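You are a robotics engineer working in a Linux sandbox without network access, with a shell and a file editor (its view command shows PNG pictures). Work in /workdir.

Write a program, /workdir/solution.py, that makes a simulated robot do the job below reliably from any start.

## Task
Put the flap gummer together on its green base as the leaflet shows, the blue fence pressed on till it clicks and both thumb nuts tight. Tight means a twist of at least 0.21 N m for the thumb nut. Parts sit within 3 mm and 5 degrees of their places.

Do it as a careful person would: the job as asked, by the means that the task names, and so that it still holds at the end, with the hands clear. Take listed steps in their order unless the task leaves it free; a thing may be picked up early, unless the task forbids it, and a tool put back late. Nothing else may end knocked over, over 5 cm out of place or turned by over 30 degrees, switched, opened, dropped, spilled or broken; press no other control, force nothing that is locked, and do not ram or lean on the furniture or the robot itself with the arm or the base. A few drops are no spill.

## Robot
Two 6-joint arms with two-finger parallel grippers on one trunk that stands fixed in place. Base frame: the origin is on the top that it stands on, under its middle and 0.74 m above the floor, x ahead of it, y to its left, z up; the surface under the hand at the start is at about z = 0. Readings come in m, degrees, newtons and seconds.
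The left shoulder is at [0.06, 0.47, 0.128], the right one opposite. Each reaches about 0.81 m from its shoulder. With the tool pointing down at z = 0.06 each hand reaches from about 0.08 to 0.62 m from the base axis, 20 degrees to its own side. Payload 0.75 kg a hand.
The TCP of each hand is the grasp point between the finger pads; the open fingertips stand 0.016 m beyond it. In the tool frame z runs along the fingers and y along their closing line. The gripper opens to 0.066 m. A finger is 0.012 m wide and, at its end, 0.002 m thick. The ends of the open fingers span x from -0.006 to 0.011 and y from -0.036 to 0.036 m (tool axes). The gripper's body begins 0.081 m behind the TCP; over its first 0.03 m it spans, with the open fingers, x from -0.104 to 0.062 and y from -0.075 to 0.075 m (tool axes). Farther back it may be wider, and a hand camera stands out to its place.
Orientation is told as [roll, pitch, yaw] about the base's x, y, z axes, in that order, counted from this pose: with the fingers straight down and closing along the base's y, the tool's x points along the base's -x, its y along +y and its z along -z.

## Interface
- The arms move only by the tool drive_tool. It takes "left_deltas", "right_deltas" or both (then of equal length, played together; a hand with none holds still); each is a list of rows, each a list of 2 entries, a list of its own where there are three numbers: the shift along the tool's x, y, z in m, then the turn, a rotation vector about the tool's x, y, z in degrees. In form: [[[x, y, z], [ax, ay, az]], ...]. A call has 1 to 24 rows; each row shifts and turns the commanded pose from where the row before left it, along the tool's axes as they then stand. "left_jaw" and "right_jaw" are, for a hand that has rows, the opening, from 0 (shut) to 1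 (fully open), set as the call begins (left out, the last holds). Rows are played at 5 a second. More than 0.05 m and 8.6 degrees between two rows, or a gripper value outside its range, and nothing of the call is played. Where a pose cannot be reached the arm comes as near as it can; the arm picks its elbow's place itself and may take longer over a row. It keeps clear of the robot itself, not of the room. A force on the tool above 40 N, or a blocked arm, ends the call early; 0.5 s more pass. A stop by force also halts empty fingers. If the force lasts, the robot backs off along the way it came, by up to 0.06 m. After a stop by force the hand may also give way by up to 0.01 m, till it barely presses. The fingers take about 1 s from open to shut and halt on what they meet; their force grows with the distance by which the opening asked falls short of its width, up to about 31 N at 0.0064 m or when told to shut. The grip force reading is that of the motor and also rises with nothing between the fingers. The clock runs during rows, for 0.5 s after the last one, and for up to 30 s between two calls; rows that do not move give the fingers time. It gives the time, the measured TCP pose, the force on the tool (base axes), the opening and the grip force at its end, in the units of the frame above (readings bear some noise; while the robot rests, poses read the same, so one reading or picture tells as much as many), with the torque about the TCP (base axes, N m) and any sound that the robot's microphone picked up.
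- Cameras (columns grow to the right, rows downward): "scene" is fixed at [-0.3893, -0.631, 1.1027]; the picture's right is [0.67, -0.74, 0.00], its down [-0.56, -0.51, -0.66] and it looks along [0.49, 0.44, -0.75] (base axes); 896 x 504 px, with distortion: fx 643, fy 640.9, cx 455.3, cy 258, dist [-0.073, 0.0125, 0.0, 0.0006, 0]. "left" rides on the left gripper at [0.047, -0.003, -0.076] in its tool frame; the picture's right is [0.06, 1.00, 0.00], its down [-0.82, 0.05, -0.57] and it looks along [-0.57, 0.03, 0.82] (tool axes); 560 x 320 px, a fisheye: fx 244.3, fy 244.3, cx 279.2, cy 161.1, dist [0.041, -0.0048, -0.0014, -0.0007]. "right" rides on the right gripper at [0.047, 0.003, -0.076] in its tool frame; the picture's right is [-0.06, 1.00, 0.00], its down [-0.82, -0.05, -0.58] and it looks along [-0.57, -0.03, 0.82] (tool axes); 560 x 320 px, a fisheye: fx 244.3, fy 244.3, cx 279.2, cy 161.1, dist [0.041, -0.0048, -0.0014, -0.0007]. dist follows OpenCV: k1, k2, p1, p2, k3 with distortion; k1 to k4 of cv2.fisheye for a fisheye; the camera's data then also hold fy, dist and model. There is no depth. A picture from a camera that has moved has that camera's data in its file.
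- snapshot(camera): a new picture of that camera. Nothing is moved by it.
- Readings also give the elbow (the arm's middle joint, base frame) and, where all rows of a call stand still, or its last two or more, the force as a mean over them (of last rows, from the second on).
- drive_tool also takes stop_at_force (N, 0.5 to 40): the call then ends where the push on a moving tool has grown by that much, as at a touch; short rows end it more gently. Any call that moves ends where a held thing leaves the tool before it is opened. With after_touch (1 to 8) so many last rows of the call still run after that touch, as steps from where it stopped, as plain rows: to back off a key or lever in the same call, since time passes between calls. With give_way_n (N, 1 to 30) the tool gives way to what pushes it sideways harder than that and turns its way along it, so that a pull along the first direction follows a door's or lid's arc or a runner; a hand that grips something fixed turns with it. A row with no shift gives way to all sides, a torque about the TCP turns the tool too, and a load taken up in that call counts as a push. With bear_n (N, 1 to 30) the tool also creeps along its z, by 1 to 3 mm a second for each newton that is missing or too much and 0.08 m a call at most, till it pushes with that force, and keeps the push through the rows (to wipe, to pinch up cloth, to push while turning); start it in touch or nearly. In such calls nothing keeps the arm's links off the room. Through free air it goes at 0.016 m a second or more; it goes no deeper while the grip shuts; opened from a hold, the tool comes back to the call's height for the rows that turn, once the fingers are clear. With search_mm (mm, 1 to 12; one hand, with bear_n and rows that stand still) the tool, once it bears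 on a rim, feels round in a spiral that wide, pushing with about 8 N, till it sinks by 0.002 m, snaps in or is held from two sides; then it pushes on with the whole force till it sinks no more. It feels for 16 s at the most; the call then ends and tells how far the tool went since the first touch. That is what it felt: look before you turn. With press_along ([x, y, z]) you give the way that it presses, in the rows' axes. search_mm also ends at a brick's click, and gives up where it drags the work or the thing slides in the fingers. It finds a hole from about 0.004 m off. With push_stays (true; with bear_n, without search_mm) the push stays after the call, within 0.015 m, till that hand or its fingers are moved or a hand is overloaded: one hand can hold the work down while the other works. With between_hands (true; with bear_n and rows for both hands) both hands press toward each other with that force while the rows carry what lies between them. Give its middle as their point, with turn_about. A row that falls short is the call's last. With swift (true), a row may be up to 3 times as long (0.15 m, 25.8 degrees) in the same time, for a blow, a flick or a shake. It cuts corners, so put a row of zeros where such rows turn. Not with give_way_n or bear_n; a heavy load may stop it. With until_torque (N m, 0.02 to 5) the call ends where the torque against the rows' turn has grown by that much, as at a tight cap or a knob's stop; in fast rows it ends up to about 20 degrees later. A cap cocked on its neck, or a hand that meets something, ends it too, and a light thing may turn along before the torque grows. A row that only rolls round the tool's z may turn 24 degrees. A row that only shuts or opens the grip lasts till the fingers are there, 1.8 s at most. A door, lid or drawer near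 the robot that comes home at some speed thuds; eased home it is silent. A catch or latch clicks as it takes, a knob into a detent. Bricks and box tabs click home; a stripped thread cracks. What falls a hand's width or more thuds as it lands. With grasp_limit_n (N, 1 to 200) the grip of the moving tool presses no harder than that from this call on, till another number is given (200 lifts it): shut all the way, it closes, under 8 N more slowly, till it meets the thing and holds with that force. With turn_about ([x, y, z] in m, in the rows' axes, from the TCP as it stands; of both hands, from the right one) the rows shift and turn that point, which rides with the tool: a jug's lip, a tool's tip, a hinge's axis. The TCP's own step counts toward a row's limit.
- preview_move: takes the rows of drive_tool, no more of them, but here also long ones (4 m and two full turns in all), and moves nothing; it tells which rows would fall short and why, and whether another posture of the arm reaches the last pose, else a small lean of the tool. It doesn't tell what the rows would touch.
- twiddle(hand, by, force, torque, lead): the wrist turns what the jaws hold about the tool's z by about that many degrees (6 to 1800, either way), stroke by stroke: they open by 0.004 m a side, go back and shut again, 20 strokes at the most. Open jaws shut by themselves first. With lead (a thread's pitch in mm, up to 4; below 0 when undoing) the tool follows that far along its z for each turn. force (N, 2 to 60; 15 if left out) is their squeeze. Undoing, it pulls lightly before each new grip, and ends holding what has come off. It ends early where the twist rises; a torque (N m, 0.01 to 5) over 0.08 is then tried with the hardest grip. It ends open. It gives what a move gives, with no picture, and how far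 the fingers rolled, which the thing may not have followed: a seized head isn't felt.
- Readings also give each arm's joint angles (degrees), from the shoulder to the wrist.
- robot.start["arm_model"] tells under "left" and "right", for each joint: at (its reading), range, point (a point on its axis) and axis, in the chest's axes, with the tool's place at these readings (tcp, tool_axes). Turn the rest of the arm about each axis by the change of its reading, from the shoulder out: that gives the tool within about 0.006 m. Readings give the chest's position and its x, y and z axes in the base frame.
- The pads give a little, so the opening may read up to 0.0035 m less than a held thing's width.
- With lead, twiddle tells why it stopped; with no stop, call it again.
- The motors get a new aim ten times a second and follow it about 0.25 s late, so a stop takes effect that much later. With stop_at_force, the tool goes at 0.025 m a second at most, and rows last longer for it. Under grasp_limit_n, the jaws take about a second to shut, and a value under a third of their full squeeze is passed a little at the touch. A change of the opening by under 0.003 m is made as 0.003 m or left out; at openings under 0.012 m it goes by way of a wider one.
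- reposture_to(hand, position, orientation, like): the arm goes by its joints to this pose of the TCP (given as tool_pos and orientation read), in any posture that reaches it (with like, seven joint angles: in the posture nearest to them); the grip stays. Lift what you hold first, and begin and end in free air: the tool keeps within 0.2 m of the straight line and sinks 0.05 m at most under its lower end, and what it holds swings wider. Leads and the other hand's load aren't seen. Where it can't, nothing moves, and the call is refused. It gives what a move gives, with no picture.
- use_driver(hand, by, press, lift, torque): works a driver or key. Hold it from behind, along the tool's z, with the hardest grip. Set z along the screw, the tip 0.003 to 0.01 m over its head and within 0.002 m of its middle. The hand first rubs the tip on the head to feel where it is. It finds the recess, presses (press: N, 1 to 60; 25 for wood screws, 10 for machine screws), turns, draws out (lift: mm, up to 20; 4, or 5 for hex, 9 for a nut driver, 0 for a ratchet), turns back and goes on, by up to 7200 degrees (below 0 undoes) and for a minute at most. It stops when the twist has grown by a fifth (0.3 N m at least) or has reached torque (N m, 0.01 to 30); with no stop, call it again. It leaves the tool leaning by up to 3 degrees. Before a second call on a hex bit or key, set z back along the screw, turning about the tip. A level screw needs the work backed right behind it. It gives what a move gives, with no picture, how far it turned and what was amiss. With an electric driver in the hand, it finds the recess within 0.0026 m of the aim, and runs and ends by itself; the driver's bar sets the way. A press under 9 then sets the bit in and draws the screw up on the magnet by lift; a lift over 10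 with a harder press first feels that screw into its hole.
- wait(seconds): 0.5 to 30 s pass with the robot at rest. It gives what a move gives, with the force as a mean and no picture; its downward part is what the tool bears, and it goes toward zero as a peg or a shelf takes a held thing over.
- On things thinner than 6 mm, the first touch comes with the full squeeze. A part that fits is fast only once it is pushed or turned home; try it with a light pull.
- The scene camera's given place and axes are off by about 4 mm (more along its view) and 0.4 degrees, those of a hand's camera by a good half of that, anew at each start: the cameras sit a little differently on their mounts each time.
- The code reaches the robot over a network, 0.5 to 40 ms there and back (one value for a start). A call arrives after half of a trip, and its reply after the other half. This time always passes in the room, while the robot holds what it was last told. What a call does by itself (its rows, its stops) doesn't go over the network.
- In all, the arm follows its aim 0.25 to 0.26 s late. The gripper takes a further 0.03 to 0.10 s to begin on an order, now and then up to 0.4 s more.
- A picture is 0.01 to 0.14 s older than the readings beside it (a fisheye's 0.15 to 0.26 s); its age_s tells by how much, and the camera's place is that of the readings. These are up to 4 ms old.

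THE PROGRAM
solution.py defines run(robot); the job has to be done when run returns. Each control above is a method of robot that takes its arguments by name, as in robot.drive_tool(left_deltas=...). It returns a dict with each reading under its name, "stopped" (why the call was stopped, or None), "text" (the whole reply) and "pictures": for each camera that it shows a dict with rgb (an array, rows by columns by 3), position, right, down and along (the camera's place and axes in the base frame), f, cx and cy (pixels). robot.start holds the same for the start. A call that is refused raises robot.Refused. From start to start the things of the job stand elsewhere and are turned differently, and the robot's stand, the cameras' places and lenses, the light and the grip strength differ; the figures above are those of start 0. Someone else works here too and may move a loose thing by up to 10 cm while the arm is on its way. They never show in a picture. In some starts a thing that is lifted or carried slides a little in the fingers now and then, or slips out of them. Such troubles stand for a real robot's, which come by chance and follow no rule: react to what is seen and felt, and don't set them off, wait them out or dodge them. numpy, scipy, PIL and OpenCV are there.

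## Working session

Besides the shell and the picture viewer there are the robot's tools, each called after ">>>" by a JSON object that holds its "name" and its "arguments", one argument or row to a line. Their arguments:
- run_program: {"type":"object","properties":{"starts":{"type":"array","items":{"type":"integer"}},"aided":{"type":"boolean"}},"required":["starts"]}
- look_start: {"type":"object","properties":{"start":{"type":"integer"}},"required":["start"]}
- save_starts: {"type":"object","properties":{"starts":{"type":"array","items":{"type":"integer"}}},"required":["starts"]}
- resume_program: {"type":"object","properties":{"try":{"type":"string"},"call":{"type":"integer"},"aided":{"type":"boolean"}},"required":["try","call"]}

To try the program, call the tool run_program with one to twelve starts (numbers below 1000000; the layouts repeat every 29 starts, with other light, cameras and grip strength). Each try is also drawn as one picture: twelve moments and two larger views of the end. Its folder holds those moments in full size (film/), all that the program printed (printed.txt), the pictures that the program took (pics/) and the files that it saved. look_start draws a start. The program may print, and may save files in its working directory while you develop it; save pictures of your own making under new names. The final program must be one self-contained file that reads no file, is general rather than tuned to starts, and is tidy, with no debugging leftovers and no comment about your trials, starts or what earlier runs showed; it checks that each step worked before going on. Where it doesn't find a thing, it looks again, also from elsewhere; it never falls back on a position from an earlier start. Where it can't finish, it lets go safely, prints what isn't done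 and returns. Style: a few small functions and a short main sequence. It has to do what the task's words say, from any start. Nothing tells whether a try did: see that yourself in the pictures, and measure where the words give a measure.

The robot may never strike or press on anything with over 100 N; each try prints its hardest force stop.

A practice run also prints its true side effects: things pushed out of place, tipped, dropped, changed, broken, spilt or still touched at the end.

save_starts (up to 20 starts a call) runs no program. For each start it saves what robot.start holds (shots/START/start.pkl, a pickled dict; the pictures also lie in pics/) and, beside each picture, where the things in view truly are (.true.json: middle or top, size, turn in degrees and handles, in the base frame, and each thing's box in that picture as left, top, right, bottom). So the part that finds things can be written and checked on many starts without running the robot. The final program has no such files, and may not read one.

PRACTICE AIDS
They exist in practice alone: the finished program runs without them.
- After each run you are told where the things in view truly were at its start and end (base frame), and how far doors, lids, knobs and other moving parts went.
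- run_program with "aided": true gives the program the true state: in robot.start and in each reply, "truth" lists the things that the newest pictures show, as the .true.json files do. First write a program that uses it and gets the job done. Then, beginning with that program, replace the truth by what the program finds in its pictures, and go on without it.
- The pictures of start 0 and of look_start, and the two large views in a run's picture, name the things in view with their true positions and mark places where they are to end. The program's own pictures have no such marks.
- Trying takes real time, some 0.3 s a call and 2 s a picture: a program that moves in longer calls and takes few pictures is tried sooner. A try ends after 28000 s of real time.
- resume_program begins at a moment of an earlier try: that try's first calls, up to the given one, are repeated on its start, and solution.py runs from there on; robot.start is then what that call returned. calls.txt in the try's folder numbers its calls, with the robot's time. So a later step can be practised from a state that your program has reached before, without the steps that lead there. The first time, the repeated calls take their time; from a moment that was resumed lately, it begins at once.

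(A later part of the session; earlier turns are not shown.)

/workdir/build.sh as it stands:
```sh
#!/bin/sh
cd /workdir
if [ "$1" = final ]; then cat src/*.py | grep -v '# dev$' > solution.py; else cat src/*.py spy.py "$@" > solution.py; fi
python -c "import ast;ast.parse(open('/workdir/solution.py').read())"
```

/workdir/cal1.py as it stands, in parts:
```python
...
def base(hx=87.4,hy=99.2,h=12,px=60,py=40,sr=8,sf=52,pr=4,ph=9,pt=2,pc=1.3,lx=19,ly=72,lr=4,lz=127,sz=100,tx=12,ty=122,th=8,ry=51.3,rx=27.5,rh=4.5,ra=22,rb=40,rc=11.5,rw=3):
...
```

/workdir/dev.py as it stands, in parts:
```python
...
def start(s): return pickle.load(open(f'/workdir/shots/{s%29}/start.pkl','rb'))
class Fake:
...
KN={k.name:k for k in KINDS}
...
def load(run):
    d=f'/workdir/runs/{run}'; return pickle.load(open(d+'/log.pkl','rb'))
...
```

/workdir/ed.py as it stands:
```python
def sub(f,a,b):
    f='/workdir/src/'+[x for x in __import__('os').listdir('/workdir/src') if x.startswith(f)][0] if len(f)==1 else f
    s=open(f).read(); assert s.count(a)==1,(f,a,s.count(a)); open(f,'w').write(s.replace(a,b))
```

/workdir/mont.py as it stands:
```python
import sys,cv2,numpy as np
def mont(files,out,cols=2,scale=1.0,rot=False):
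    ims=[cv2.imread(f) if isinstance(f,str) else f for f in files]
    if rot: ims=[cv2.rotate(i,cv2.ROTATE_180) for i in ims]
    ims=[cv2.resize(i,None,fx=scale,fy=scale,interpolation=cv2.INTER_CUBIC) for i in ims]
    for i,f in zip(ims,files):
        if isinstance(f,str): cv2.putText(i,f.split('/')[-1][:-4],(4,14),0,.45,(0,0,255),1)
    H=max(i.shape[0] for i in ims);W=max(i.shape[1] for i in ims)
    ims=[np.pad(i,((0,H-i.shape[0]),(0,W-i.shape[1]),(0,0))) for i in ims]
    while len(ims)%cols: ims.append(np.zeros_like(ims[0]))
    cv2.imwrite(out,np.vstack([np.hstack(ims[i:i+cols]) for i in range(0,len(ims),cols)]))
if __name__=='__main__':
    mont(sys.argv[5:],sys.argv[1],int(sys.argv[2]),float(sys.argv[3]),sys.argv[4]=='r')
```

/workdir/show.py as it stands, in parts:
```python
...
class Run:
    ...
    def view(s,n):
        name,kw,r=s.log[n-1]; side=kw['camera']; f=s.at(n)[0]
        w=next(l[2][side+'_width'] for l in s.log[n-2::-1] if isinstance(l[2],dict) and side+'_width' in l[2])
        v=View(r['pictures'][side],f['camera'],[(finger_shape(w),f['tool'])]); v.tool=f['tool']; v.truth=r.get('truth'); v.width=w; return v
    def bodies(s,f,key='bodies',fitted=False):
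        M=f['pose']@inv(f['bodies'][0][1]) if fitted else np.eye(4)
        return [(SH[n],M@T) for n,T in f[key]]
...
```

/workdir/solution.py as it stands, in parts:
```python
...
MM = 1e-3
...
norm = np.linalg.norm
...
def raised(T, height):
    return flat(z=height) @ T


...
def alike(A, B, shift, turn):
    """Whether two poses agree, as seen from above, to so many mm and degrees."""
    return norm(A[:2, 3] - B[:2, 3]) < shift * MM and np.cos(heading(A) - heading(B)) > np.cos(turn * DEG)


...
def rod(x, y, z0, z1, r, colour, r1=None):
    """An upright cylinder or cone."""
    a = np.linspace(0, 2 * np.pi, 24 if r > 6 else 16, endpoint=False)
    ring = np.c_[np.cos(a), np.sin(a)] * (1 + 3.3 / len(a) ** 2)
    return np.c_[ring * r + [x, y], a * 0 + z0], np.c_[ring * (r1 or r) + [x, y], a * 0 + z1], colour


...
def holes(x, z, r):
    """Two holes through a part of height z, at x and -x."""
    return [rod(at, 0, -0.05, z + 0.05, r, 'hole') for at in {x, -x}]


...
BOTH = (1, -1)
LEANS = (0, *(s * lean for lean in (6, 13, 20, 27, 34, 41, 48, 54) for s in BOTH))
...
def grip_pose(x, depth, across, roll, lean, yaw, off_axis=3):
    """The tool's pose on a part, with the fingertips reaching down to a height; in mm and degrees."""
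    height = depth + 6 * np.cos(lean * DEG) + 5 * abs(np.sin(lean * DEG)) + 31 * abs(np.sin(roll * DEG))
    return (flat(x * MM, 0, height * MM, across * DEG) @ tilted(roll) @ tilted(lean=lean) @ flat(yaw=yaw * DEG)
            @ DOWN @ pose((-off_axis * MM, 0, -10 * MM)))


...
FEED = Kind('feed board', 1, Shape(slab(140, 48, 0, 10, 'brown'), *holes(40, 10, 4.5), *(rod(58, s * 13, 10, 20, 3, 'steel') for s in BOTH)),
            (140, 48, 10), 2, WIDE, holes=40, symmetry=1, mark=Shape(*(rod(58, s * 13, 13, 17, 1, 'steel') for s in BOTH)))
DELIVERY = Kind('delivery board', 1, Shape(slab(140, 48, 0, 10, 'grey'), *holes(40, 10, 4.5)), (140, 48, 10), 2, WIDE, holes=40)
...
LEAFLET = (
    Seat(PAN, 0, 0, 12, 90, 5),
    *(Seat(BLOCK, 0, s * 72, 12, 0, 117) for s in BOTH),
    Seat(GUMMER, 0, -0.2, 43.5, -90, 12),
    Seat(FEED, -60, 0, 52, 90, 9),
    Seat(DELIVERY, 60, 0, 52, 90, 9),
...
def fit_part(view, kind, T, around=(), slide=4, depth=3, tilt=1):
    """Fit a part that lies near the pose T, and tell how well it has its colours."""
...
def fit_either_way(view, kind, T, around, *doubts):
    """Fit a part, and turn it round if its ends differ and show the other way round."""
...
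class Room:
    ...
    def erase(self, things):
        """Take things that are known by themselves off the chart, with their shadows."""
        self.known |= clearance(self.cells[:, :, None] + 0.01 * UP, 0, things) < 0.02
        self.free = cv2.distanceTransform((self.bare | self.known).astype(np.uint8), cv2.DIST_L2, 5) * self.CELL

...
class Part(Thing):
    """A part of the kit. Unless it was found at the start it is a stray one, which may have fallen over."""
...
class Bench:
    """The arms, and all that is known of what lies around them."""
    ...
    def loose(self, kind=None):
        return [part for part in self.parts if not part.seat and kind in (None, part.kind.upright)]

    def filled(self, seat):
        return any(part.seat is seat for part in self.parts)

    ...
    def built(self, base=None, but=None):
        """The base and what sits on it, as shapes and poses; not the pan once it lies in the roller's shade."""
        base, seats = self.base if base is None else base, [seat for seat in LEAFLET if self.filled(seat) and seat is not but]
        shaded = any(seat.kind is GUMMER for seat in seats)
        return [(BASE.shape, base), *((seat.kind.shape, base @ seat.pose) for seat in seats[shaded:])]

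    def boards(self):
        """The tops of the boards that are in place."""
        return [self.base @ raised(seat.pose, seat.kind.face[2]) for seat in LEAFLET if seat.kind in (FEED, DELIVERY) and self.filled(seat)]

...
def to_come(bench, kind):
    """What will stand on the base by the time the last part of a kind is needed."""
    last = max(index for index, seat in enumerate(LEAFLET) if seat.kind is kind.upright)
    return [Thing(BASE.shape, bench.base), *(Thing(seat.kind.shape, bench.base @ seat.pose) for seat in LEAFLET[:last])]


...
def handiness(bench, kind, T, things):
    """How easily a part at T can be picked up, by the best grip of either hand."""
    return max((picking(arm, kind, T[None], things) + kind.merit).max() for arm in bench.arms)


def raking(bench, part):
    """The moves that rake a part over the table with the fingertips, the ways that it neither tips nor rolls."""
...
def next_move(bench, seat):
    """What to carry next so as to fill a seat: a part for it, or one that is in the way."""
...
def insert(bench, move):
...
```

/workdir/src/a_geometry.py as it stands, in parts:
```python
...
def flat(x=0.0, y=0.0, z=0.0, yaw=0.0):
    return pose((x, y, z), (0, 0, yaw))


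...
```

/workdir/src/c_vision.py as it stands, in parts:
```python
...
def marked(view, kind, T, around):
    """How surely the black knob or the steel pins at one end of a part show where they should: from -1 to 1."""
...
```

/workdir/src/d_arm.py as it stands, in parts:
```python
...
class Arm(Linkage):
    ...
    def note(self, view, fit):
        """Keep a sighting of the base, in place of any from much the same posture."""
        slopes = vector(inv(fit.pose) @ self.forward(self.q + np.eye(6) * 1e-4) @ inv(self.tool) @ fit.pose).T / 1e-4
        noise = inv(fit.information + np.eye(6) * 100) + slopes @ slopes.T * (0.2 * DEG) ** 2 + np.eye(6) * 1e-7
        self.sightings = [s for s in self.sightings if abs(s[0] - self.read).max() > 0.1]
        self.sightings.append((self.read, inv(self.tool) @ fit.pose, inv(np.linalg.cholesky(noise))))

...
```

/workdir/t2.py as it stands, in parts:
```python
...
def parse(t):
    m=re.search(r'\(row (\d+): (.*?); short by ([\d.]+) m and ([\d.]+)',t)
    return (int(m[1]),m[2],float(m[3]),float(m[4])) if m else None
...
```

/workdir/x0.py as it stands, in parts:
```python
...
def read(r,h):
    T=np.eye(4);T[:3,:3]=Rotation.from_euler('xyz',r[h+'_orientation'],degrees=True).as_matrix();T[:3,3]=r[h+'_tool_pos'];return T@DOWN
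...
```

```bash
cd /workdir && cat > tmark.py <<'E'
from show import *
for d in sorted(glob.glob('runs/053_*'))+sorted(glob.glob('runs/051_*')):
    run=d.split('/')[1]; R=Run(run); out=[]
    for f in R.fits:
        name=f['bodies'][0][0]
        if name in ('gumming roller','feed board') and f['who'][1]=='inspect':
            v=R.view(f['n']); k=KN[name]; ar=R.bodies(f,'around')
            out.append('%s %.2f/%.2f'%(name[:4],marked(v,k,f['pose'],ar),marked(v,k,f['pose']@flat(yaw=np.pi),ar)))
    print(run,out[:6],flush=True)
E
timeout 200 python tmark.py; grep -E "centre" runs/053_start1*/printed.txt | awk -F: '{print $1, $2}' | grep centred | awk '!s[$1]++' | cut -c1-110; grep -E "centre|check base" runs/053_start145/printed.txt | head -8 | cut -c1-120
```

```text
053_start144 ['gumm 0.75/0.00', 'feed 0.00/-0.77']
053_start145 ['gumm 0.73/0.00', 'feed 0.00/-0.77']
053_start146 ['gumm 0.76/0.00', 'feed 0.00/-0.77']
053_start147 ['gumm 0.75/0.00', 'feed 0.00/-0.77']
053_start148 ['gumm 0.75/0.00', 'feed 0.00/-0.77']
053_start149 ['gumm 0.00/0.75', 'feed 0.00/-0.77']
053_start150 []
053_start151 ['gumm 0.75/0.00', 'feed 0.00/-0.77']
053_start152 ['gumm 0.76/0.00', 'feed 0.77/0.00']
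053_start153 ['gumm 0.00/-0.75', 'feed 0.00/-0.77']
053_start154 ['gumm 0.75/0.00', 'feed 0.00/-0.77']
053_start155 ['gumm 0.74/0.00', 'feed 0.00/-0.77']
051_start119 ['gumm 0.75/0.00', 'feed 0.00/-0.77']
051_start120 ['gumm 0.76/0.00', 'feed 0.00/-0.77']
051_start122 ['gumm 0.75/0.00', 'feed 0.00/-0.77']
051_start123 ['gumm 0.75/0.00', 'feed 0.00/-0.77']
051_start124 ['gumm 0.00/-0.73', 'feed 0.00/-0.77']
051_start125 ['gumm 0.75/0.00', 'feed 0.00/-0.77']
051_start126 ['gumm 0.75/0.00', 'feed 0.00/-0.77']
051_start127 ['gumm 0.00/-0.74', 'feed 0.77/0.00']
051_start128 ['gumm 0.73/0.00', 'feed 0.00/-0.77']
051_start129 ['gumm 0.00/-0.75', 'feed 0.00/-0.77']
051_start130 ['gumm 0.73/0.00', 'feed 0.00/-0.77']
051_start131 ['gumm 0.00/-0.73', 'feed 0.00/-0.77']
runs/053_start144/printed.txt  247   centred [0.1 -0.2 0.8 | 0.4 0.1 -0.0]
runs/053_start145/printed.txt  255   centred [-0.5 -0.1 0.3 | 0.1 0.2 0.0]
runs/053_start146/printed.txt  240   centred [-0.1 -0.2 0.4 | 0.2 -0.2 0.0]
runs/053_start147/printed.txt  239   centred [0.1 -0.0 0.5 | -0.4 -0.3 -0.1]
runs/053_start148/printed.txt  373   centred [0.2 0.5 -0.3 | 0.3 0.1 -0.1]
runs/053_start149/printed.txt  311   centred [0.6 0.1 0.8 | 0.4 -0.3 -0.3]
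runs/053_start151/printed.txt  246   centred [0.3 0.4 0.5 | -0.1 -0.2 0.1]
runs/053_start152/printed.txt  303   centred [0.3 -0.2 0.5 | 0.1 -0.1 -0.1]
runs/053_start153/printed.txt  299   centred [-0.4 -0.1 -0.3 | -0.1 -0.1 0.2]
runs/053_start154/printed.txt  298   centred [0.3 -0.0 0.0 | 0.3 -0.3 0.1]
runs/053_start155/printed.txt  215   centred [-0.3 -0.2 0.5 | -0.1 -0.2 -0.1]
 113   check base 0.81 part 1.00 0.92 114 [-0.6 -0.5 0.4 | -0.5 -0.9 -0.0]
 152   check base 0.86 part 0.82 0.78 80 [0.0 -0.4 1.1 | 0.3 0.5 -0.2]
 224   check base 0.86 part 0.96 0.74 109 [-0.3 -0.0 0.0 | -0.0 0.9 0.3]
 250   centre from [1.2 0.6 0.0 | 0.3 -0.3 -0.3]
 255   centred [-0.5 -0.1 0.3 | 0.1 0.2 0.0]
 260   check base 0.86 part 0.83 0.95 48 [-0.9 0.4 -0.6 | 0.0 0.3 -0.0]
 286   check base 0.84 part 1.00 0.80 222 [-0.0 0.4 -1.4 | -0.5 0.1 0.1]
 315   check base 0.83 part 0.99 0.96 238 [0.5 -0.3 0.4 | 0.3 0.5 0.4]
```

```bash
cd /workdir && python - <<'E'
from ed import sub
sub('h', "    fit = fit_part(view, part.kind, base.pose @ place, bench.built(base.pose), 2, 2, 2)", "    fit = fit_either_way(view, part.kind, base.pose @ place, bench.built(base.pose), 2, 2, 2)")
sub('h', "and norm(miss[:2]) < 2.4 * MM and down", "and alike(base.pose @ place, fit.pose, 2.4, 20) and down")
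sub('a', "from contextlib import suppress\n", '''"""Puts the flap gummer together on its base, presses the fence on till it clicks and tightens both thumb nuts.

The hand cameras find the base and the parts by fitting their shapes to the pictures, and the base also serves to
calibrate the arms. Each part is carried to its seat, slid down its guides by feel and looked at once it is let go.
A part that has been moved or has slipped is looked for again, and set right way up if need be.
"""
from contextlib import suppress
''')
E
./build.sh final && cp solution.py final_055.py && cp -r src src_old15 && grep -n -E "say\(|brief\(|# dev|checkpoint|open\(|pickle|bench\.last" solution.py; python -m pyflakes solution.py 2>&1 | head; wc -l solution.py; awk 'length>140' solution.py | wc -l; grep -n "#" solution.py | grep -v -- "-----"; python - <<'E'
import re,ast
src=open('/workdir/solution.py').read(); t=ast.parse(src)
names=[n.name for n in ast.walk(t) if isinstance(n,(ast.FunctionDef,ast.ClassDef))]+[x.id for n in t.body if isinstance(n,ast.Assign) for x in n.targets if isinstance(x,ast.Name)]
print([n for n in names if len(re.findall(r'\b'+n+r'\b',src))<2 and not n.startswith('__')])
import builtins,symtable
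G={}; exec(compile(src,'s','exec'),G)
def walk(s):
    for sym in s.get_symbols():
        if sym.is_global() and sym.is_referenced() and sym.get_name() not in G and not hasattr(builtins,sym.get_name()): print('undefined',sym.get_name(),s.get_name())
    for c in s.get_children(): walk(c)
walk(symtable.symtable(src,'s','exec'))
for n in ast.walk(t):
    if isinstance(n,ast.FunctionDef):
        st={x.id for x in ast.walk(n) if isinstance(x,ast.Name) and isinstance(x.ctx,ast.Store)}; ld={x.id for x in ast.walk(n) if isinstance(x,ast.Name) and isinstance(x.ctx,ast.Load)}
        un=(st|{a.arg for a in n.args.args})-ld-{'_','self','cls'}
        if un: print('unused',n.name,un)
E
```

```text
python3.13: No module named pyflakes
2022 solution.py
1
209:# Red, green and blue against the table; how far an edge can be relied on; how much hue and brightness vary.
369:# Upside down these look much the same, but the fence does not click and the nut does not take its thread.
[]
undefined s top
undefined slant top
unused note {'view'}
```

```bash
cd /workdir && awk 'length>135 {print FILENAME": "FNR": "$0}' src/*.py | grep -v '# dev$'; python - <<'E'
from ed import sub
sub('d','def note(self, view, fit)','def note(self, fit)')
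sub('f','arm.note(view, fit)','arm.note(fit)')
sub('h','arm.note(view, base)','arm.note(base)')
E
grep -n "\.note(" src/*.py
```

```text
src/b_parts.py: 93:         x, depth, across, roll, width, lean, yaw = np.array([(*at, lean, yaw) for at in places for lean in LEANS for yaw in (0, 180)]).T
src/b_parts.py: 144: FEED = Kind('feed board', 1, Shape(slab(140, 48, 0, 10, 'brown'), *holes(40, 10, 4.5), *(rod(58, s * 13, 10, 20, 3, 'steel') for s in BOTH)),
src/b_parts.py: 150: NUT = Kind('thumb nut', 2, Shape(rod(0, 0, 3.6, 15, 15.15, 'brass'), rod(0, 0, 0, 3.6, 8, 'brass'), *holes(0, 15, 4.15), faceted=False),
src/f_bench.py: 53:         return [self.base @ raised(seat.pose, seat.kind.face[2]) for seat in LEAFLET if seat.kind in (FEED, DELIVERY) and self.filled(seat)]
src/g_plan.py: 142:         tools = frame @ np.array([grip_pose(x, 2, 0, 0, lean, yaw) for x, lean, yaw in zip(-size[side % 2] / 2 / MM - gaps, leans, yaws)])
src/g_plan.py: 156:     return handiness(bench, part.kind, part.pose, things + to_come(bench, part.kind)) < handiness(bench, part.kind, part.pose, things) - 6
src/f_bench.py:186:                    arm.note(fit)
src/h_handling.py:267:        arm.note(base)
```

```bash
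cd /workdir && python - <<'E'
from ed import sub
sub('b',"""        x, depth, across, roll, width, lean, yaw = np.array([(*at, lean, yaw) for at in places for lean in LEANS for yaw in (0, 180)]).T
""","""        options = [(*at, lean, yaw) for at in places for lean in LEANS for yaw in (0, 180)]
        x, depth, across, roll, width, lean, yaw = np.array(options).T
""")
sub('b',"""*holes(40, 10, 4.5), *(rod(58, s * 13, 10, 20, 3, 'steel') for s in BOTH)),""","""*holes(40, 10, 4.5),
                                   *(rod(58, s * 13, 10, 20, 3, 'steel') for s in BOTH)),""")
sub('b',"""*holes(0, 15, 4.15), faceted=False),
           (27, 27, 15), 3.5,""","""*holes(0, 15, 4.15),
                                 faceted=False), (27, 27, 15), 3.5,""")
sub('f',"""        return [self.base @ raised(seat.pose, seat.kind.face[2]) for seat in LEAFLET if seat.kind in (FEED, DELIVERY) and self.filled(seat)]""",
"""        seats = [seat for seat in LEAFLET if seat.kind in (FEED, DELIVERY) and self.filled(seat)]
        return [self.base @ raised(seat.pose, seat.kind.face[2]) for seat in seats]""")
sub('g',"""        tools = frame @ np.array([grip_pose(x, 2, 0, 0, lean, yaw) for x, lean, yaw in zip(-size[side % 2] / 2 / MM - gaps, leans, yaws)])""",
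"""        behind = -size[side % 2] / 2 / MM - gaps
        tools = frame @ np.array([grip_pose(x, 2, 0, 0, lean, yaw) for x, lean, yaw in zip(behind, leans, yaws)])""")
sub('g',"""    return handiness(bench, part.kind, part.pose, things + to_come(bench, part.kind)) < handiness(bench, part.kind, part.pose, things) - 6""",
"""    now, then = (handiness(bench, part.kind, part.pose, things + more) for more in ([], to_come(bench, part.kind)))
    return then < now - 6""")
E
./build.sh final && cp solution.py final_055.py && rm -rf src_old15 && cp -r src src_old15 && timeout 100 python tnutflip.py | head -3 && python - <<'E'
import sys; sys.path.insert(0,'/workdir')
from dev import *
st=pickle.load(open('/workdir/runs/053_start155/check.pkl','rb'))[0]
b=Bench(Fake(start(155))); r=b.room; b.base=st['base']; b.headroom=.035
for name,T,seat in st['parts']: b.parts.append(Part(KN[name],T))
n=r.bare.size; r.bare=np.unpackbits(st['bare'])[:n].reshape(r.bare.shape)>0; r.known=np.unpackbits(st['known'])[:n].reshape(r.bare.shape)>0; r.erase([])
mv=next_move(b,LEAFLET[0]); print(mv.part.kind.name,mv.score,b.boards(), len(list(raking(b,b.loose(FEED)[0]))))
E
md5sum solution.py
```

```text
053_start151 left -2.1 pick z [-0.37 -0.65 -0.67] put z [-0.45 -0.49 -0.74] goal [ 0.094 -0.042  0.015] [ 0.68  0.74 -0.  ]
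  axis check [-0.68 -0.74  0.  ] [-0.68 -0.74  0.  ]
053_start151 right -22.1 pick z [-0.55  0.5  -0.67] put z [-0.66 -0.34 -0.67] goal [ 0.093 -0.073  0.   ] [0. 0. 1.]
paste pan -2.040431832549961 [] 8
3964f7ba1d43d54008d79263c1794fee  solution.py
```

>>> {"name": "run_program", "arguments": {
  "starts": [156,157,158,159,160,161,162,163,164,165]
}}

```text
start 156: the program ran to its end; ended at 1250 s after 896 calls; force stops 0; side effects: none; picture: runs/055_start156/film.png
truly, at the start (base frame, m): paste pan middle [0.475, -0.008, 0.011], turned 110.0 degrees; bearing block middle [0.266, -0.128, 0.018], turned 53.0 degrees; bearing block middle [0.121, 0.012, 0.018], turned 69.0 degrees; bearing block middle [0.199, -0.217, 0.018], turned -25.0 degrees; bearing block middle [0.391, -0.159, 0.018], turned -10.0 degrees; gumming roller middle [0.076, 0.273, 0.021], turned -9.0 degrees; rubber roller middle [0.636, 0.36, 0.018], turned 116.0 degrees; feed board middle [0.25, 0.488, 0.01], turned -178.0 degrees; delivery board middle [0.518, 0.352, 0.005], turned -85.0 degrees; bearing cap middle [0.467, 0.115, 0.008], turned -44.0 degrees; bearing cap middle [0.436, -0.217, 0.008], turned 84.0 degrees; tie bar middle [0.383, 0.296, 0.005], turned 109.0 degrees; paper fence middle [0.364, -0.079, 0.008], turned -95.0 degrees; thumb nut middle [0.277, -0.221, 0.008], turned -161.0 degrees; thumb nut middle [0.057, -0.141, 0.008], turned 73.0 degrees; roller rest middle [0.225, 0.279, 0.018], turned -114.0 degrees
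truly, at the end (base frame, m): paste pan middle [0.313, 0.049, 0.023], turned 90.0 degrees; bearing block middle [0.312, -0.021, 0.067], turned -90.0 degrees; bearing block middle [0.312, 0.122, 0.03], turned 90.0 degrees; bearing block middle [0.312, -0.023, 0.03], turned 90.0 degrees; bearing block middle [0.312, 0.122, 0.067], turned -90.0 degrees; gumming roller middle [0.313, 0.042, 0.044], turned -90.0 degrees; rubber roller middle [0.312, 0.05, 0.08], turned -90.0 degrees; feed board middle [0.253, 0.05, 0.062], turned -90.0 degrees; delivery board middle [0.373, 0.049, 0.057], turned -90.0 degrees; bearing cap middle [0.313, 0.123, 0.093], turned 90.0 degrees; bearing cap middle [0.312, -0.022, 0.093], turned -90.0 degrees; tie bar middle [0.331, 0.049, 0.106], turned 90.0 degrees; paper fence middle [0.253, 0.108, 0.07], turned 90.0 degrees; thumb nut middle [0.331, 0.122, 0.118], turned -125.0 degrees; thumb nut middle [0.331, -0.022, 0.118], turned 73.0 degrees; letter f block middle [0.383, -0.44, 0.012], turned -92.0 degrees

start 157: the program ran to its end; ended at 1248 s after 856 calls; force stops 0; side effects: none; picture: runs/055_start157/film.png
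truly, at the start (base frame, m): paste pan middle [0.343, 0.196, 0.011], turned -174.0 degrees; bearing block middle [0.292, -0.341, 0.018], turned -19.0 degrees; bearing block middle [0.426, -0.082, 0.018], turned 137.0 degrees; bearing block middle [0.226, -0.174, 0.018], turned 151.0 degrees; bearing block middle [0.176, -0.324, 0.018], turned -6.0 degrees; gumming roller middle [0.213, 0.296, 0.022], turned 8.0 degrees; rubber roller middle [0.54, 0.35, 0.018], turned -106.0 degrees; feed board middle [0.375, 0.441, 0.01], turned -107.0 degrees; delivery board middle [0.478, 0.404, 0.005], turned -86.0 degrees; bearing cap middle [0.401, 0.056, 0.008], turned -149.0 degrees; bearing cap middle [0.354, -0.352, 0.008], turned 149.0 degrees; tie bar middle [0.428, 0.189, 0.005], turned -89.0 degrees; paper fence middle [0.318, -0.184, 0.008], turned -97.0 degrees; thumb nut middle [0.473, -0.372, 0.008], turned -5.0 degrees; thumb nut middle [0.373, -0.236, 0.008], turned -89.0 degrees; leaflet middle [0.582, -0.029, 0.133], turned -93.0 degrees
truly, at the end (base frame, m): paste pan middle [0.262, 0.0, 0.023], turned -90.0 degrees; bearing block middle [0.262, 0.073, 0.03], turned -90.0 degrees; bearing block middle [0.262, 0.072, 0.067], turned 90.0 degrees; bearing block middle [0.262, -0.071, 0.067], turned -90.0 degrees; bearing block middle [0.262, -0.072, 0.03], turned 90.0 degrees; gumming roller middle [0.262, -0.008, 0.044], turned -90.0 degrees; rubber roller middle [0.262, 0.0, 0.08], turned -90.0 degrees; feed board middle [0.202, 0.0, 0.062], turned -90.0 degrees; delivery board middle [0.322, 0.001, 0.057], turned -90.0 degrees; bearing cap middle [0.262, 0.072, 0.093], turned 90.0 degrees; bearing cap middle [0.262, -0.072, 0.093], turned 90.0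 degrees; tie bar middle [0.281, 0.0, 0.106], turned -90.0 degrees; paper fence middle [0.203, 0.058, 0.07], turned 90.0 degrees; thumb nut middle [0.281, 0.072, 0.118], turned -173.0 degrees; thumb nut middle [0.281, -0.072, 0.118], turned -38.0 degrees; letter g block middle [0.327, -0.425, 0.012], turned -83.0 degrees
there is no room to take the gumming roller that way

start 158: the program ran to its end; ended at 1426 s after 954 calls; force stops 0; side effects: none; picture: runs/055_start158/film.png
truly, at the start (base frame, m): paste pan middle [0.289, 0.502, 0.011], turned 97.0 degrees; bearing block middle [0.109, -0.112, 0.018], turned -64.0 degrees; bearing block middle [0.116, 0.075, 0.018], turned 73.0 degrees; bearing block middle [0.498, 0.061, 0.018], turned -50.0 degrees; bearing block middle [0.345, -0.126, 0.018], turned 118.0 degrees; gumming roller middle [0.105, 0.207, 0.019], turned 117.0 degrees; rubber roller middle [0.412, 0.183, 0.018], turned -77.0 degrees; feed board middle [0.446, 0.406, 0.01], turned -58.0 degrees; delivery board middle [0.598, 0.436, 0.005], turned 64.0 degrees; bearing cap middle [0.472, -0.195, 0.008], turned 81.0 degrees; bearing cap middle [0.487, -0.292, 0.008], turned -98.0 degrees; tie bar middle [0.452, 0.191, 0.005], turned -62.0 degrees; paper fence middle [0.217, -0.252, 0.008], turned 41.0 degrees; thumb nut middle [0.464, -0.021, 0.008], turned 119.0 degrees; thumb nut middle [0.406, -0.321, 0.008], turned -57.0 degrees; roller rest middle [0.282, 0.335, 0.018], turned -90.0 degrees
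truly, at the end (base frame, m): bearing block middle [0.311, 0.122, 0.067], turned -90.0 degrees; bearing block middle [0.312, 0.122, 0.03], turned -90.0 degrees; bearing block middle [0.312, -0.022, 0.067], turned -90.0 degrees; bearing block middle [0.313, -0.022, 0.03], turned -89.0 degrees; gumming roller middle [0.312, 0.041, 0.044], turned -90.0 degrees; rubber roller middle [0.312, 0.05, 0.08], turned -90.0 degrees; feed board middle [0.252, 0.05, 0.062], turned -90.0 degrees; delivery board middle [0.372, 0.051, 0.057], turned 90.0 degrees; bearing cap middle [0.312, 0.122, 0.093], turned 90.0 degrees; bearing cap middle [0.313, -0.022, 0.093], turned 90.0 degrees; tie bar middle [0.331, 0.05, 0.106], turned 90.0 degrees; paper fence middle [0.252, 0.108, 0.07], turned -90.0 degrees; thumb nut middle [0.331, -0.022, 0.118], turned -26.0 degrees; thumb nut middle [0.331, 0.122, 0.118], turned -87.0 degrees; letter g block middle [0.377, -0.375, 0.012], turned -83.0 degrees; letter f block middle [0.383, -0.44, 0.012], turned -92.0 degrees
no hand can take the bearing cap

start 159: the program ran to its end; ended at 1424 s after 948 calls; force stops 0; side effects: none; picture: runs/055_start159/film.png
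truly, at the start (base frame, m): paste pan middle [0.123, 0.103, 0.011], turned 105.0 degrees; bearing block middle [0.508, -0.026, 0.018], turned 17.0 degrees; bearing block middle [0.393, -0.29, 0.018], turned -148.0 degrees; bearing block middle [0.3, -0.27, 0.018], turned -83.0 degrees; bearing block middle [0.485, -0.153, 0.018], turned -55.0 degrees; gumming roller middle [0.149, 0.305, 0.019], turned -96.0 degrees; rubber roller middle [0.618, 0.243, 0.018], turned -173.0 degrees; feed board middle [0.307, 0.466, 0.01], turned -66.0 degrees; delivery board middle [0.538, 0.355, 0.005], turned 29.0 degrees; bearing cap middle [0.367, -0.362, 0.008], turned 67.0 degrees; bearing cap middle [0.278, -0.192, 0.008], turned 171.0 degrees; tie bar middle [0.436, 0.162, 0.005], turned -66.0 degrees; paper fence middle [0.099, -0.132, 0.008], turned 130.0 degrees; thumb nut middle [0.361, -0.208, 0.008], turned -19.0 degrees; thumb nut middle [0.17, -0.068, 0.008], turned 108.0 degrees; roller rest middle [0.282, 0.285, 0.018], turned -90.0 degrees
truly, at the end (base frame, m): paste pan middle [0.312, -0.001, 0.023], turned -90.0 degrees; bearing block middle [0.311, -0.071, 0.067], turned -90.0 degrees; bearing block middle [0.312, -0.072, 0.03], turned 90.0 degrees; bearing block middle [0.312, 0.073, 0.03], turned 90.0 degrees; bearing block middle [0.312, 0.072, 0.067], turned 90.0 degrees; gumming roller middle [0.312, -0.008, 0.044], turned -90.0 degrees; rubber roller middle [0.311, 0.001, 0.08], turned 90.0 degrees; feed board middle [0.253, 0.0, 0.062], turned -90.0 degrees; delivery board middle [0.372, 0.0, 0.057], turned 90.0 degrees; bearing cap middle [0.312, -0.072, 0.093], turned -90.0 degrees; bearing cap middle [0.312, 0.072, 0.093], turned -91.0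 degrees; tie bar middle [0.331, 0.0, 0.106], turned 90.0 degrees; paper fence middle [0.253, 0.058, 0.07], turned 90.0 degrees; thumb nut middle [0.331, -0.072, 0.118], turned 55.0 degrees; thumb nut middle [0.331, 0.072, 0.118], turned 146.0 degrees; letter g block middle [0.377, -0.425, 0.012], turned -83.0 degrees
the bearing cap is not where it was

start 160: the program ran to its end; ended at 1501 s after 997 calls; force stops 0; side effects: none; picture: runs/055_start160/film.png
truly, at the start (base frame, m): paste pan middle [0.432, 0.346, 0.011], turned 6.0 degrees; bearing block middle [0.129, 0.091, 0.018], turned 14.0 degrees; bearing block middle [0.422, -0.149, 0.018], turned -54.0 degrees; bearing block middle [0.423, -0.025, 0.018], turned -58.0 degrees; bearing block middle [0.188, 0.128, 0.018], turned 177.0 degrees; gumming roller middle [0.588, 0.404, 0.019], turned -74.0 degrees; rubber roller middle [0.443, 0.193, 0.018], turned -150.0 degrees; feed board middle [0.466, 0.476, 0.01], turned -114.0 degrees; delivery board middle [0.45, 0.617, 0.005], turned 14.0 degrees; bearing cap middle [0.346, -0.092, 0.008], turned 117.0 degrees; bearing cap middle [0.108, -0.132, 0.008], turned -155.0 degrees; tie bar middle [0.467, 0.154, 0.005], turned 54.0 degrees; paper fence middle [0.494, -0.037, 0.008], turned 120.0 degrees; thumb nut middle [0.499, -0.136, 0.008], turned -118.0 degrees; thumb nut middle [0.369, -0.216, 0.008], turned 120.0 degrees; roller rest middle [0.282, 0.385, 0.018], turned -90.0 degrees
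truly, at the end (base frame, m): paste pan middle [0.313, 0.099, 0.023], turned 90.0 degrees; bearing block middle [0.312, 0.028, 0.067], turned 90.0 degrees; bearing block middle [0.312, 0.172, 0.067], turned -90.0 degrees; bearing block middle [0.312, 0.028, 0.03], turned -90.0 degrees; bearing block middle [0.312, 0.172, 0.03], turned 90.0 degrees; gumming roller middle [0.312, 0.09, 0.044], turned -90.0 degrees; rubber roller middle [0.312, 0.099, 0.08], turned -90.0 degrees; feed board middle [0.252, 0.1, 0.062], turned -90.0 degrees; delivery board middle [0.372, 0.1, 0.057], turned 90.0 degrees; bearing cap middle [0.312, 0.172, 0.093], turned -90.0 degrees; bearing cap middle [0.312, 0.028, 0.093], turned 90.0 degrees; tie bar middle [0.331, 0.1, 0.106], turned 90.0 degrees; paper fence middle [0.252, 0.158, 0.07], turned -90.0 degrees; thumb nut middle [0.331, 0.028, 0.118], turned 7.0 degrees; thumb nut middle [0.331, 0.172, 0.118], turned 98.0 degrees; letter f block middle [0.383, -0.39, 0.012], turned -92.0 degrees
the paste pan does not sit right
the gumming roller has been moved

start 161: the program ran to its end; ended at 1451 s after 987 calls; force stops 0; side effects: none; picture: runs/055_start161/film.png
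truly, at the start (base frame, m): paste pan middle [0.336, 0.25, 0.011], turned -85.0 degrees; bearing block middle [0.06, -0.089, 0.018], turned 32.0 degrees; bearing block middle [0.173, -0.197, 0.018], turned -167.0 degrees; bearing block middle [0.112, -0.003, 0.018], turned 37.0 degrees; bearing block middle [0.063, -0.196, 0.018], turned -119.0 degrees; gumming roller middle [0.144, 0.299, 0.023], turned -38.0 degrees; rubber roller middle [0.224, 0.156, 0.018], turned 3.0 degrees; feed board middle [0.297, 0.51, 0.01], turned 173.0 degrees; delivery board middle [0.554, 0.382, 0.005], turned -111.0 degrees; bearing cap middle [0.399, -0.049, 0.008], turned -12.0 degrees; bearing cap middle [0.404, -0.325, 0.008], turned -176.0 degrees; tie bar middle [0.582, 0.244, 0.005], turned -5.0 degrees; paper fence middle [0.425, -0.145, 0.008], turned 49.0 degrees; thumb nut middle [0.274, -0.323, 0.008], turned 75.0 degrees; thumb nut middle [0.25, -0.263, 0.008], turned 33.0 degrees; roller rest middle [0.188, 0.284, 0.018], turned -97.0 degrees
truly, at the end (base frame, m): paste pan middle [0.262, 0.0, 0.023], turned -90.0 degrees; bearing block middle [0.263, -0.072, 0.067], turned 90.0 degrees; bearing block middle [0.262, -0.072, 0.03], turned 90.0 degrees; bearing block middle [0.261, 0.072, 0.067], turned -89.0 degrees; bearing block middle [0.262, 0.072, 0.03], turned -90.0 degrees; gumming roller middle [0.262, -0.009, 0.044], turned -90.0 degrees; rubber roller middle [0.262, 0.0, 0.08], turned -89.0 degrees; feed board middle [0.202, -0.001, 0.062], turned -90.0 degrees; delivery board middle [0.322, 0.0, 0.057], turned -90.0 degrees; bearing cap middle [0.263, 0.072, 0.093], turned -90.0 degrees; bearing cap middle [0.262, -0.072, 0.093], turned 90.0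 degrees; tie bar middle [0.281, 0.0, 0.106], turned -90.0 degrees; paper fence middle [0.202, 0.057, 0.07], turned -90.0 degrees; thumb nut middle [0.281, 0.072, 0.118], turned 9.0 degrees; thumb nut middle [0.281, -0.072, 0.118], turned 97.0 degrees; letter g block middle [0.327, -0.425, 0.012], turned -83.0 degrees
there is no room to take the gumming roller that way
the feed board is not where it was
no clear way for the left arm
the thumb nut has slid off its guides

start 162: the program ran to its end; ended at 533 s after 354 calls; force stops 0; side effects: none; picture: runs/055_start162/film.png
truly, at the start (base frame, m): paste pan middle [0.112, 0.141, 0.011], turned 101.0 degrees; bearing block middle [0.365, 0.206, 0.018], turned 167.0 degrees; bearing block middle [0.241, -0.227, 0.018], turned -170.0 degrees; bearing block middle [0.129, -0.064, 0.018], turned 16.0 degrees; bearing block middle [0.336, -0.24, 0.018], turned 40.0 degrees; gumming roller middle [0.526, 0.209, 0.019], turned 75.0 degrees; rubber roller middle [0.338, 0.358, 0.03], turned -84.0 degrees; feed board middle [0.475, 0.441, 0.01], turned -74.0 degrees; delivery board middle [0.635, 0.309, 0.005], turned -173.0 degrees; bearing cap middle [0.481, 0.025, 0.008], turned 148.0 degrees; bearing cap middle [0.445, -0.101, 0.008], turned -12.0 degrees; tie bar middle [0.462, 0.19, 0.005], turned 98.0 degrees; paper fence middle [0.303, -0.122, 0.008], turned -27.0 degrees; thumb nut middle [0.383, -0.159, 0.008], turned 20.0 degrees; thumb nut middle [0.193, 0.049, 0.008], turned -118.0 degrees; roller rest middle [0.301, 0.355, 0.018], turned -84.0 degrees
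truly, at the end (base frame, m): paste pan middle [0.312, 0.05, 0.023], turned -90.0 degrees; bearing block middle [0.312, 0.122, 0.03], turned -91.0 degrees; bearing block middle [0.241, -0.227, 0.018], turned -170.0 degrees; bearing block middle [0.129, -0.064, 0.018], turned 16.0 degrees; bearing block middle [0.311, -0.022, 0.03], turned -90.0 degrees; gumming roller middle [0.312, 0.041, 0.044], turned -90.0 degrees; rubber roller middle [0.338, 0.358, 0.03], turned -84.0 degrees; feed board middle [0.253, 0.05, 0.062], turned -90.0 degrees; delivery board middle [0.635, 0.309, 0.005], turned -173.0 degrees; bearing cap middle [0.481, 0.025, 0.008], turned 148.0 degrees; bearing cap middle [0.445, -0.101, 0.008], turned -12.0 degrees; tie bar middle [0.47, 0.189, 0.005], turned 97.0 degrees; paper fence middle [0.303, -0.122, 0.008], turned -27.0 degrees; thumb nut middle [0.383, -0.159, 0.008], turned 20.0 degrees; thumb nut middle [0.193, 0.049, 0.008], turned -118.0 degrees; roller rest middle [0.301, 0.355, 0.018], turned -84.0 degrees
no hand can take the delivery board
no hand can take the delivery board
no clear way for the left arm
no clear way for the left arm
no clear way for the left arm
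no clear way for the left arm
giving up on the delivery board; not done: fill delivery board, fill paper fence, fill bearing block, fill bearing block, fill rubber roller, fill bearing cap, fill bearing cap, fill tie bar, fill thumb nut, fill thumb nut, tighten thumb nut, tighten thumb nut

start 163: the program ran to its end; ended at 1297 s after 900 calls; force stops 0; side effects: none; picture: runs/055_start163/film.png
truly, at the start (base frame, m): paste pan middle [0.356, 0.271, 0.011], turned -79.0 degrees; bearing block middle [0.214, -0.301, 0.018], turned 114.0 degrees; bearing block middle [0.099, -0.165, 0.018], turned -150.0 degrees; bearing block middle [0.384, 0.001, 0.018], turned -136.0 degrees; bearing block middle [0.414, -0.143, 0.018], turned 0.0 degrees; gumming roller middle [0.307, 0.435, 0.019], turned -159.0 degrees; rubber roller middle [0.129, 0.098, 0.018], turned -21.0 degrees; feed board middle [0.556, 0.343, 0.01], turned -97.0 degrees; delivery board middle [0.447, 0.375, 0.005], turned -88.0 degrees; bearing cap middle [0.343, -0.174, 0.008], turned -143.0 degrees; bearing cap middle [0.337, -0.295, 0.008], turned -131.0 degrees; tie bar middle [0.446, 0.179, 0.005], turned -94.0 degrees; paper fence middle [0.17, -0.148, 0.008], turned 46.0 degrees; thumb nut middle [0.121, -0.005, 0.008], turned 122.0 degrees; thumb nut middle [-0.019, -0.187, 0.008], turned 138.0 degrees; roller rest middle [0.232, 0.285, 0.018], turned -90.0 degrees
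truly, at the end (base frame, m): paste pan middle [0.262, -0.001, 0.023], turned -90.0 degrees; bearing block middle [0.262, 0.072, 0.067], turned -90.0 degrees; bearing block middle [0.262, -0.072, 0.067], turned -90.0 degrees; bearing block middle [0.262, 0.073, 0.03], turned -90.0 degrees; bearing block middle [0.262, -0.072, 0.03], turned -90.0 degrees; gumming roller middle [0.262, -0.008, 0.044], turned -90.0 degrees; rubber roller middle [0.262, -0.001, 0.08], turned -90.0 degrees; feed board middle [0.202, 0.0, 0.062], turned -90.0 degrees; delivery board middle [0.322, 0.0, 0.057], turned -90.0 degrees; bearing cap middle [0.263, 0.072, 0.093], turned 90.0 degrees; bearing cap middle [0.261, -0.072, 0.093], turned 90.0 degrees; tie bar middle [0.281, 0.0, 0.106], turned -90.0 degrees; paper fence middle [0.202, 0.058, 0.07], turned -90.0 degrees; thumb nut middle [0.281, 0.072, 0.118], turned 70.0 degrees; thumb nut middle [0.281, -0.072, 0.118], turned -160.0 degrees; letter g block middle [0.327, -0.425, 0.012], turned -83.0 degrees

start 164: the program ran to its end; ended at 1338 s after 915 calls; force stops 0; side effects: none; picture: runs/055_start164/film.png
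truly, at the start (base frame, m): paste pan middle [0.407, 0.288, 0.011], turned -79.0 degrees; bearing block middle [0.141, 0.049, 0.018], turned 74.0 degrees; bearing block middle [0.148, -0.316, 0.018], turned -52.0 degrees; bearing block middle [0.368, -0.111, 0.018], turned -121.0 degrees; bearing block middle [0.569, -0.223, 0.018], turned -61.0 degrees; gumming roller middle [0.179, 0.269, 0.023], turned 179.0 degrees; rubber roller middle [0.352, 0.051, 0.03], turned -173.0 degrees; feed board middle [0.398, 0.523, 0.01], turned -1.0 degrees; delivery board middle [0.651, 0.409, 0.005], turned -40.0 degrees; bearing cap middle [0.262, -0.247, 0.008], turned -120.0 degrees; bearing cap middle [0.226, -0.116, 0.008], turned 127.0 degrees; tie bar middle [0.478, 0.232, 0.005], turned -91.0 degrees; paper fence middle [0.39, -0.282, 0.008], turned 132.0 degrees; thumb nut middle [0.444, -0.064, 0.008], turned -140.0 degrees; thumb nut middle [0.291, -0.137, 0.008], turned -17.0 degrees; roller rest middle [0.253, 0.285, 0.018], turned -87.0 degrees
truly, at the end (base frame, m): paste pan middle [0.312, 0.05, 0.023], turned -90.0 degrees; bearing block middle [0.312, 0.122, 0.03], turned -90.0 degrees; bearing block middle [0.312, -0.022, 0.03], turned 90.0 degrees; bearing block middle [0.313, -0.022, 0.067], turned 90.0 degrees; bearing block middle [0.312, 0.122, 0.067], turned 90.0 degrees; gumming roller middle [0.312, 0.041, 0.044], turned -90.0 degrees; rubber roller middle [0.312, 0.049, 0.08], turned -90.0 degrees; feed board middle [0.252, 0.05, 0.062], turned -90.0 degrees; delivery board middle [0.372, 0.05, 0.057], turned -90.0 degrees; bearing cap middle [0.312, -0.022, 0.093], turned 90.0 degrees; bearing cap middle [0.313, 0.122, 0.093], turned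 90.0 degrees; tie bar middle [0.331, 0.05, 0.106], turned -90.0 degrees; paper fence middle [0.252, 0.108, 0.07], turned -90.0 degrees; thumb nut middle [0.331, -0.022, 0.118], turned -12.0 degrees; thumb nut middle [0.331, 0.122, 0.118], turned 8.0 degrees; letter g block middle [0.377, -0.375, 0.012], turned -83.0 degrees
the thumb nut is not where it was

start 165: the program ran to its end; ended at 1292 s after 925 calls; force stops 0; side effects: none; picture: runs/055_start165/film.png
truly, at the start (base frame, m): paste pan middle [0.42, 0.26, 0.011], turned 161.0 degrees; bearing block middle [0.423, 0.089, 0.018], turned -166.0 degrees; bearing block middle [0.19, -0.213, 0.018], turned -175.0 degrees; bearing block middle [0.42, -0.059, 0.018], turned -124.0 degrees; bearing block middle [0.009, -0.193, 0.018], turned -73.0 degrees; gumming roller middle [0.046, 0.252, 0.019], turned 90.0 degrees; rubber roller middle [0.179, 0.003, 0.03], turned -159.0 degrees; feed board middle [0.388, 0.398, 0.01], turned -80.0 degrees; delivery board middle [0.468, 0.407, 0.005], turned -91.0 degrees; bearing cap middle [0.465, -0.316, 0.008], turned 52.0 degrees; bearing cap middle [0.369, -0.272, 0.008], turned 167.0 degrees; tie bar middle [0.529, 0.349, 0.005], turned -92.0 degrees; paper fence middle [0.408, -0.195, 0.008], turned 56.0 degrees; thumb nut middle [0.282, -0.186, 0.008], turned -173.0 degrees; thumb nut middle [0.14, -0.146, 0.008], turned -43.0 degrees; roller rest middle [0.232, 0.285, 0.018], turned -90.0 degrees
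truly, at the end (base frame, m): paste pan middle [0.262, 0.0, 0.023], turned -90.0 degrees; bearing block middle [0.262, 0.073, 0.03], turned -90.0 degrees; bearing block middle [0.262, -0.073, 0.03], turned 90.0 degrees; bearing block middle [0.262, 0.072, 0.068], turned 90.0 degrees; bearing block middle [0.262, -0.072, 0.067], turned -90.0 degrees; gumming roller middle [0.262, -0.007, 0.043], turned -90.0 degrees; rubber roller middle [0.263, -0.001, 0.081], turned -90.0 degrees; feed board middle [0.202, 0.0, 0.062], turned -90.0 degrees; delivery board middle [0.322, -0.001, 0.057], turned -90.0 degrees; bearing cap middle [0.262, -0.072, 0.093], turned -90.0 degrees; bearing cap middle [0.263, 0.072, 0.094], turned -90.0 degrees; tie bar middle [0.282, 0.0, 0.107], turned -90.0 degrees; paper fence middle [0.202, 0.058, 0.07], turned -90.0 degrees; thumb nut middle [0.281, -0.072, 0.119], turned -20.0 degrees; thumb nut middle [0.281, 0.072, 0.12], turned -59.0 degrees; letter g block middle [0.327, -0.425, 0.012], turned -83.0 degrees
```

```bash
cd /workdir; md5sum solution.py final_055.py; ls runs | tail -15; cat runs/055_start162/printed.txt | head -60; ls runs/055_start162; wc -l runs/055_start162/calls.txt
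```

```text
3964f7ba1d43d54008d79263c1794fee  solution.py
3964f7ba1d43d54008d79263c1794fee  final_055.py
053_start152
053_start153
053_start154
053_start155
054_start151
055_start156
055_start157
055_start158
055_start159
055_start160
055_start161
055_start162
055_start163
055_start164
055_start165
no hand can take the delivery board
no hand can take the delivery board
no clear way for the left arm
no clear way for the left arm
no clear way for the left arm
no clear way for the left arm
giving up on the delivery board; not done: fill delivery board, fill paper fence, fill bearing block, fill bearing block, fill rubber roller, fill bearing cap, fill bearing cap, fill tie bar, fill thumb nut, fill thumb nut, tighten thumb nut, tighten thumb nut
calls.txt
film
film.png
pics
printed.txt
solution.py
354 runs/055_start162/calls.txt
```

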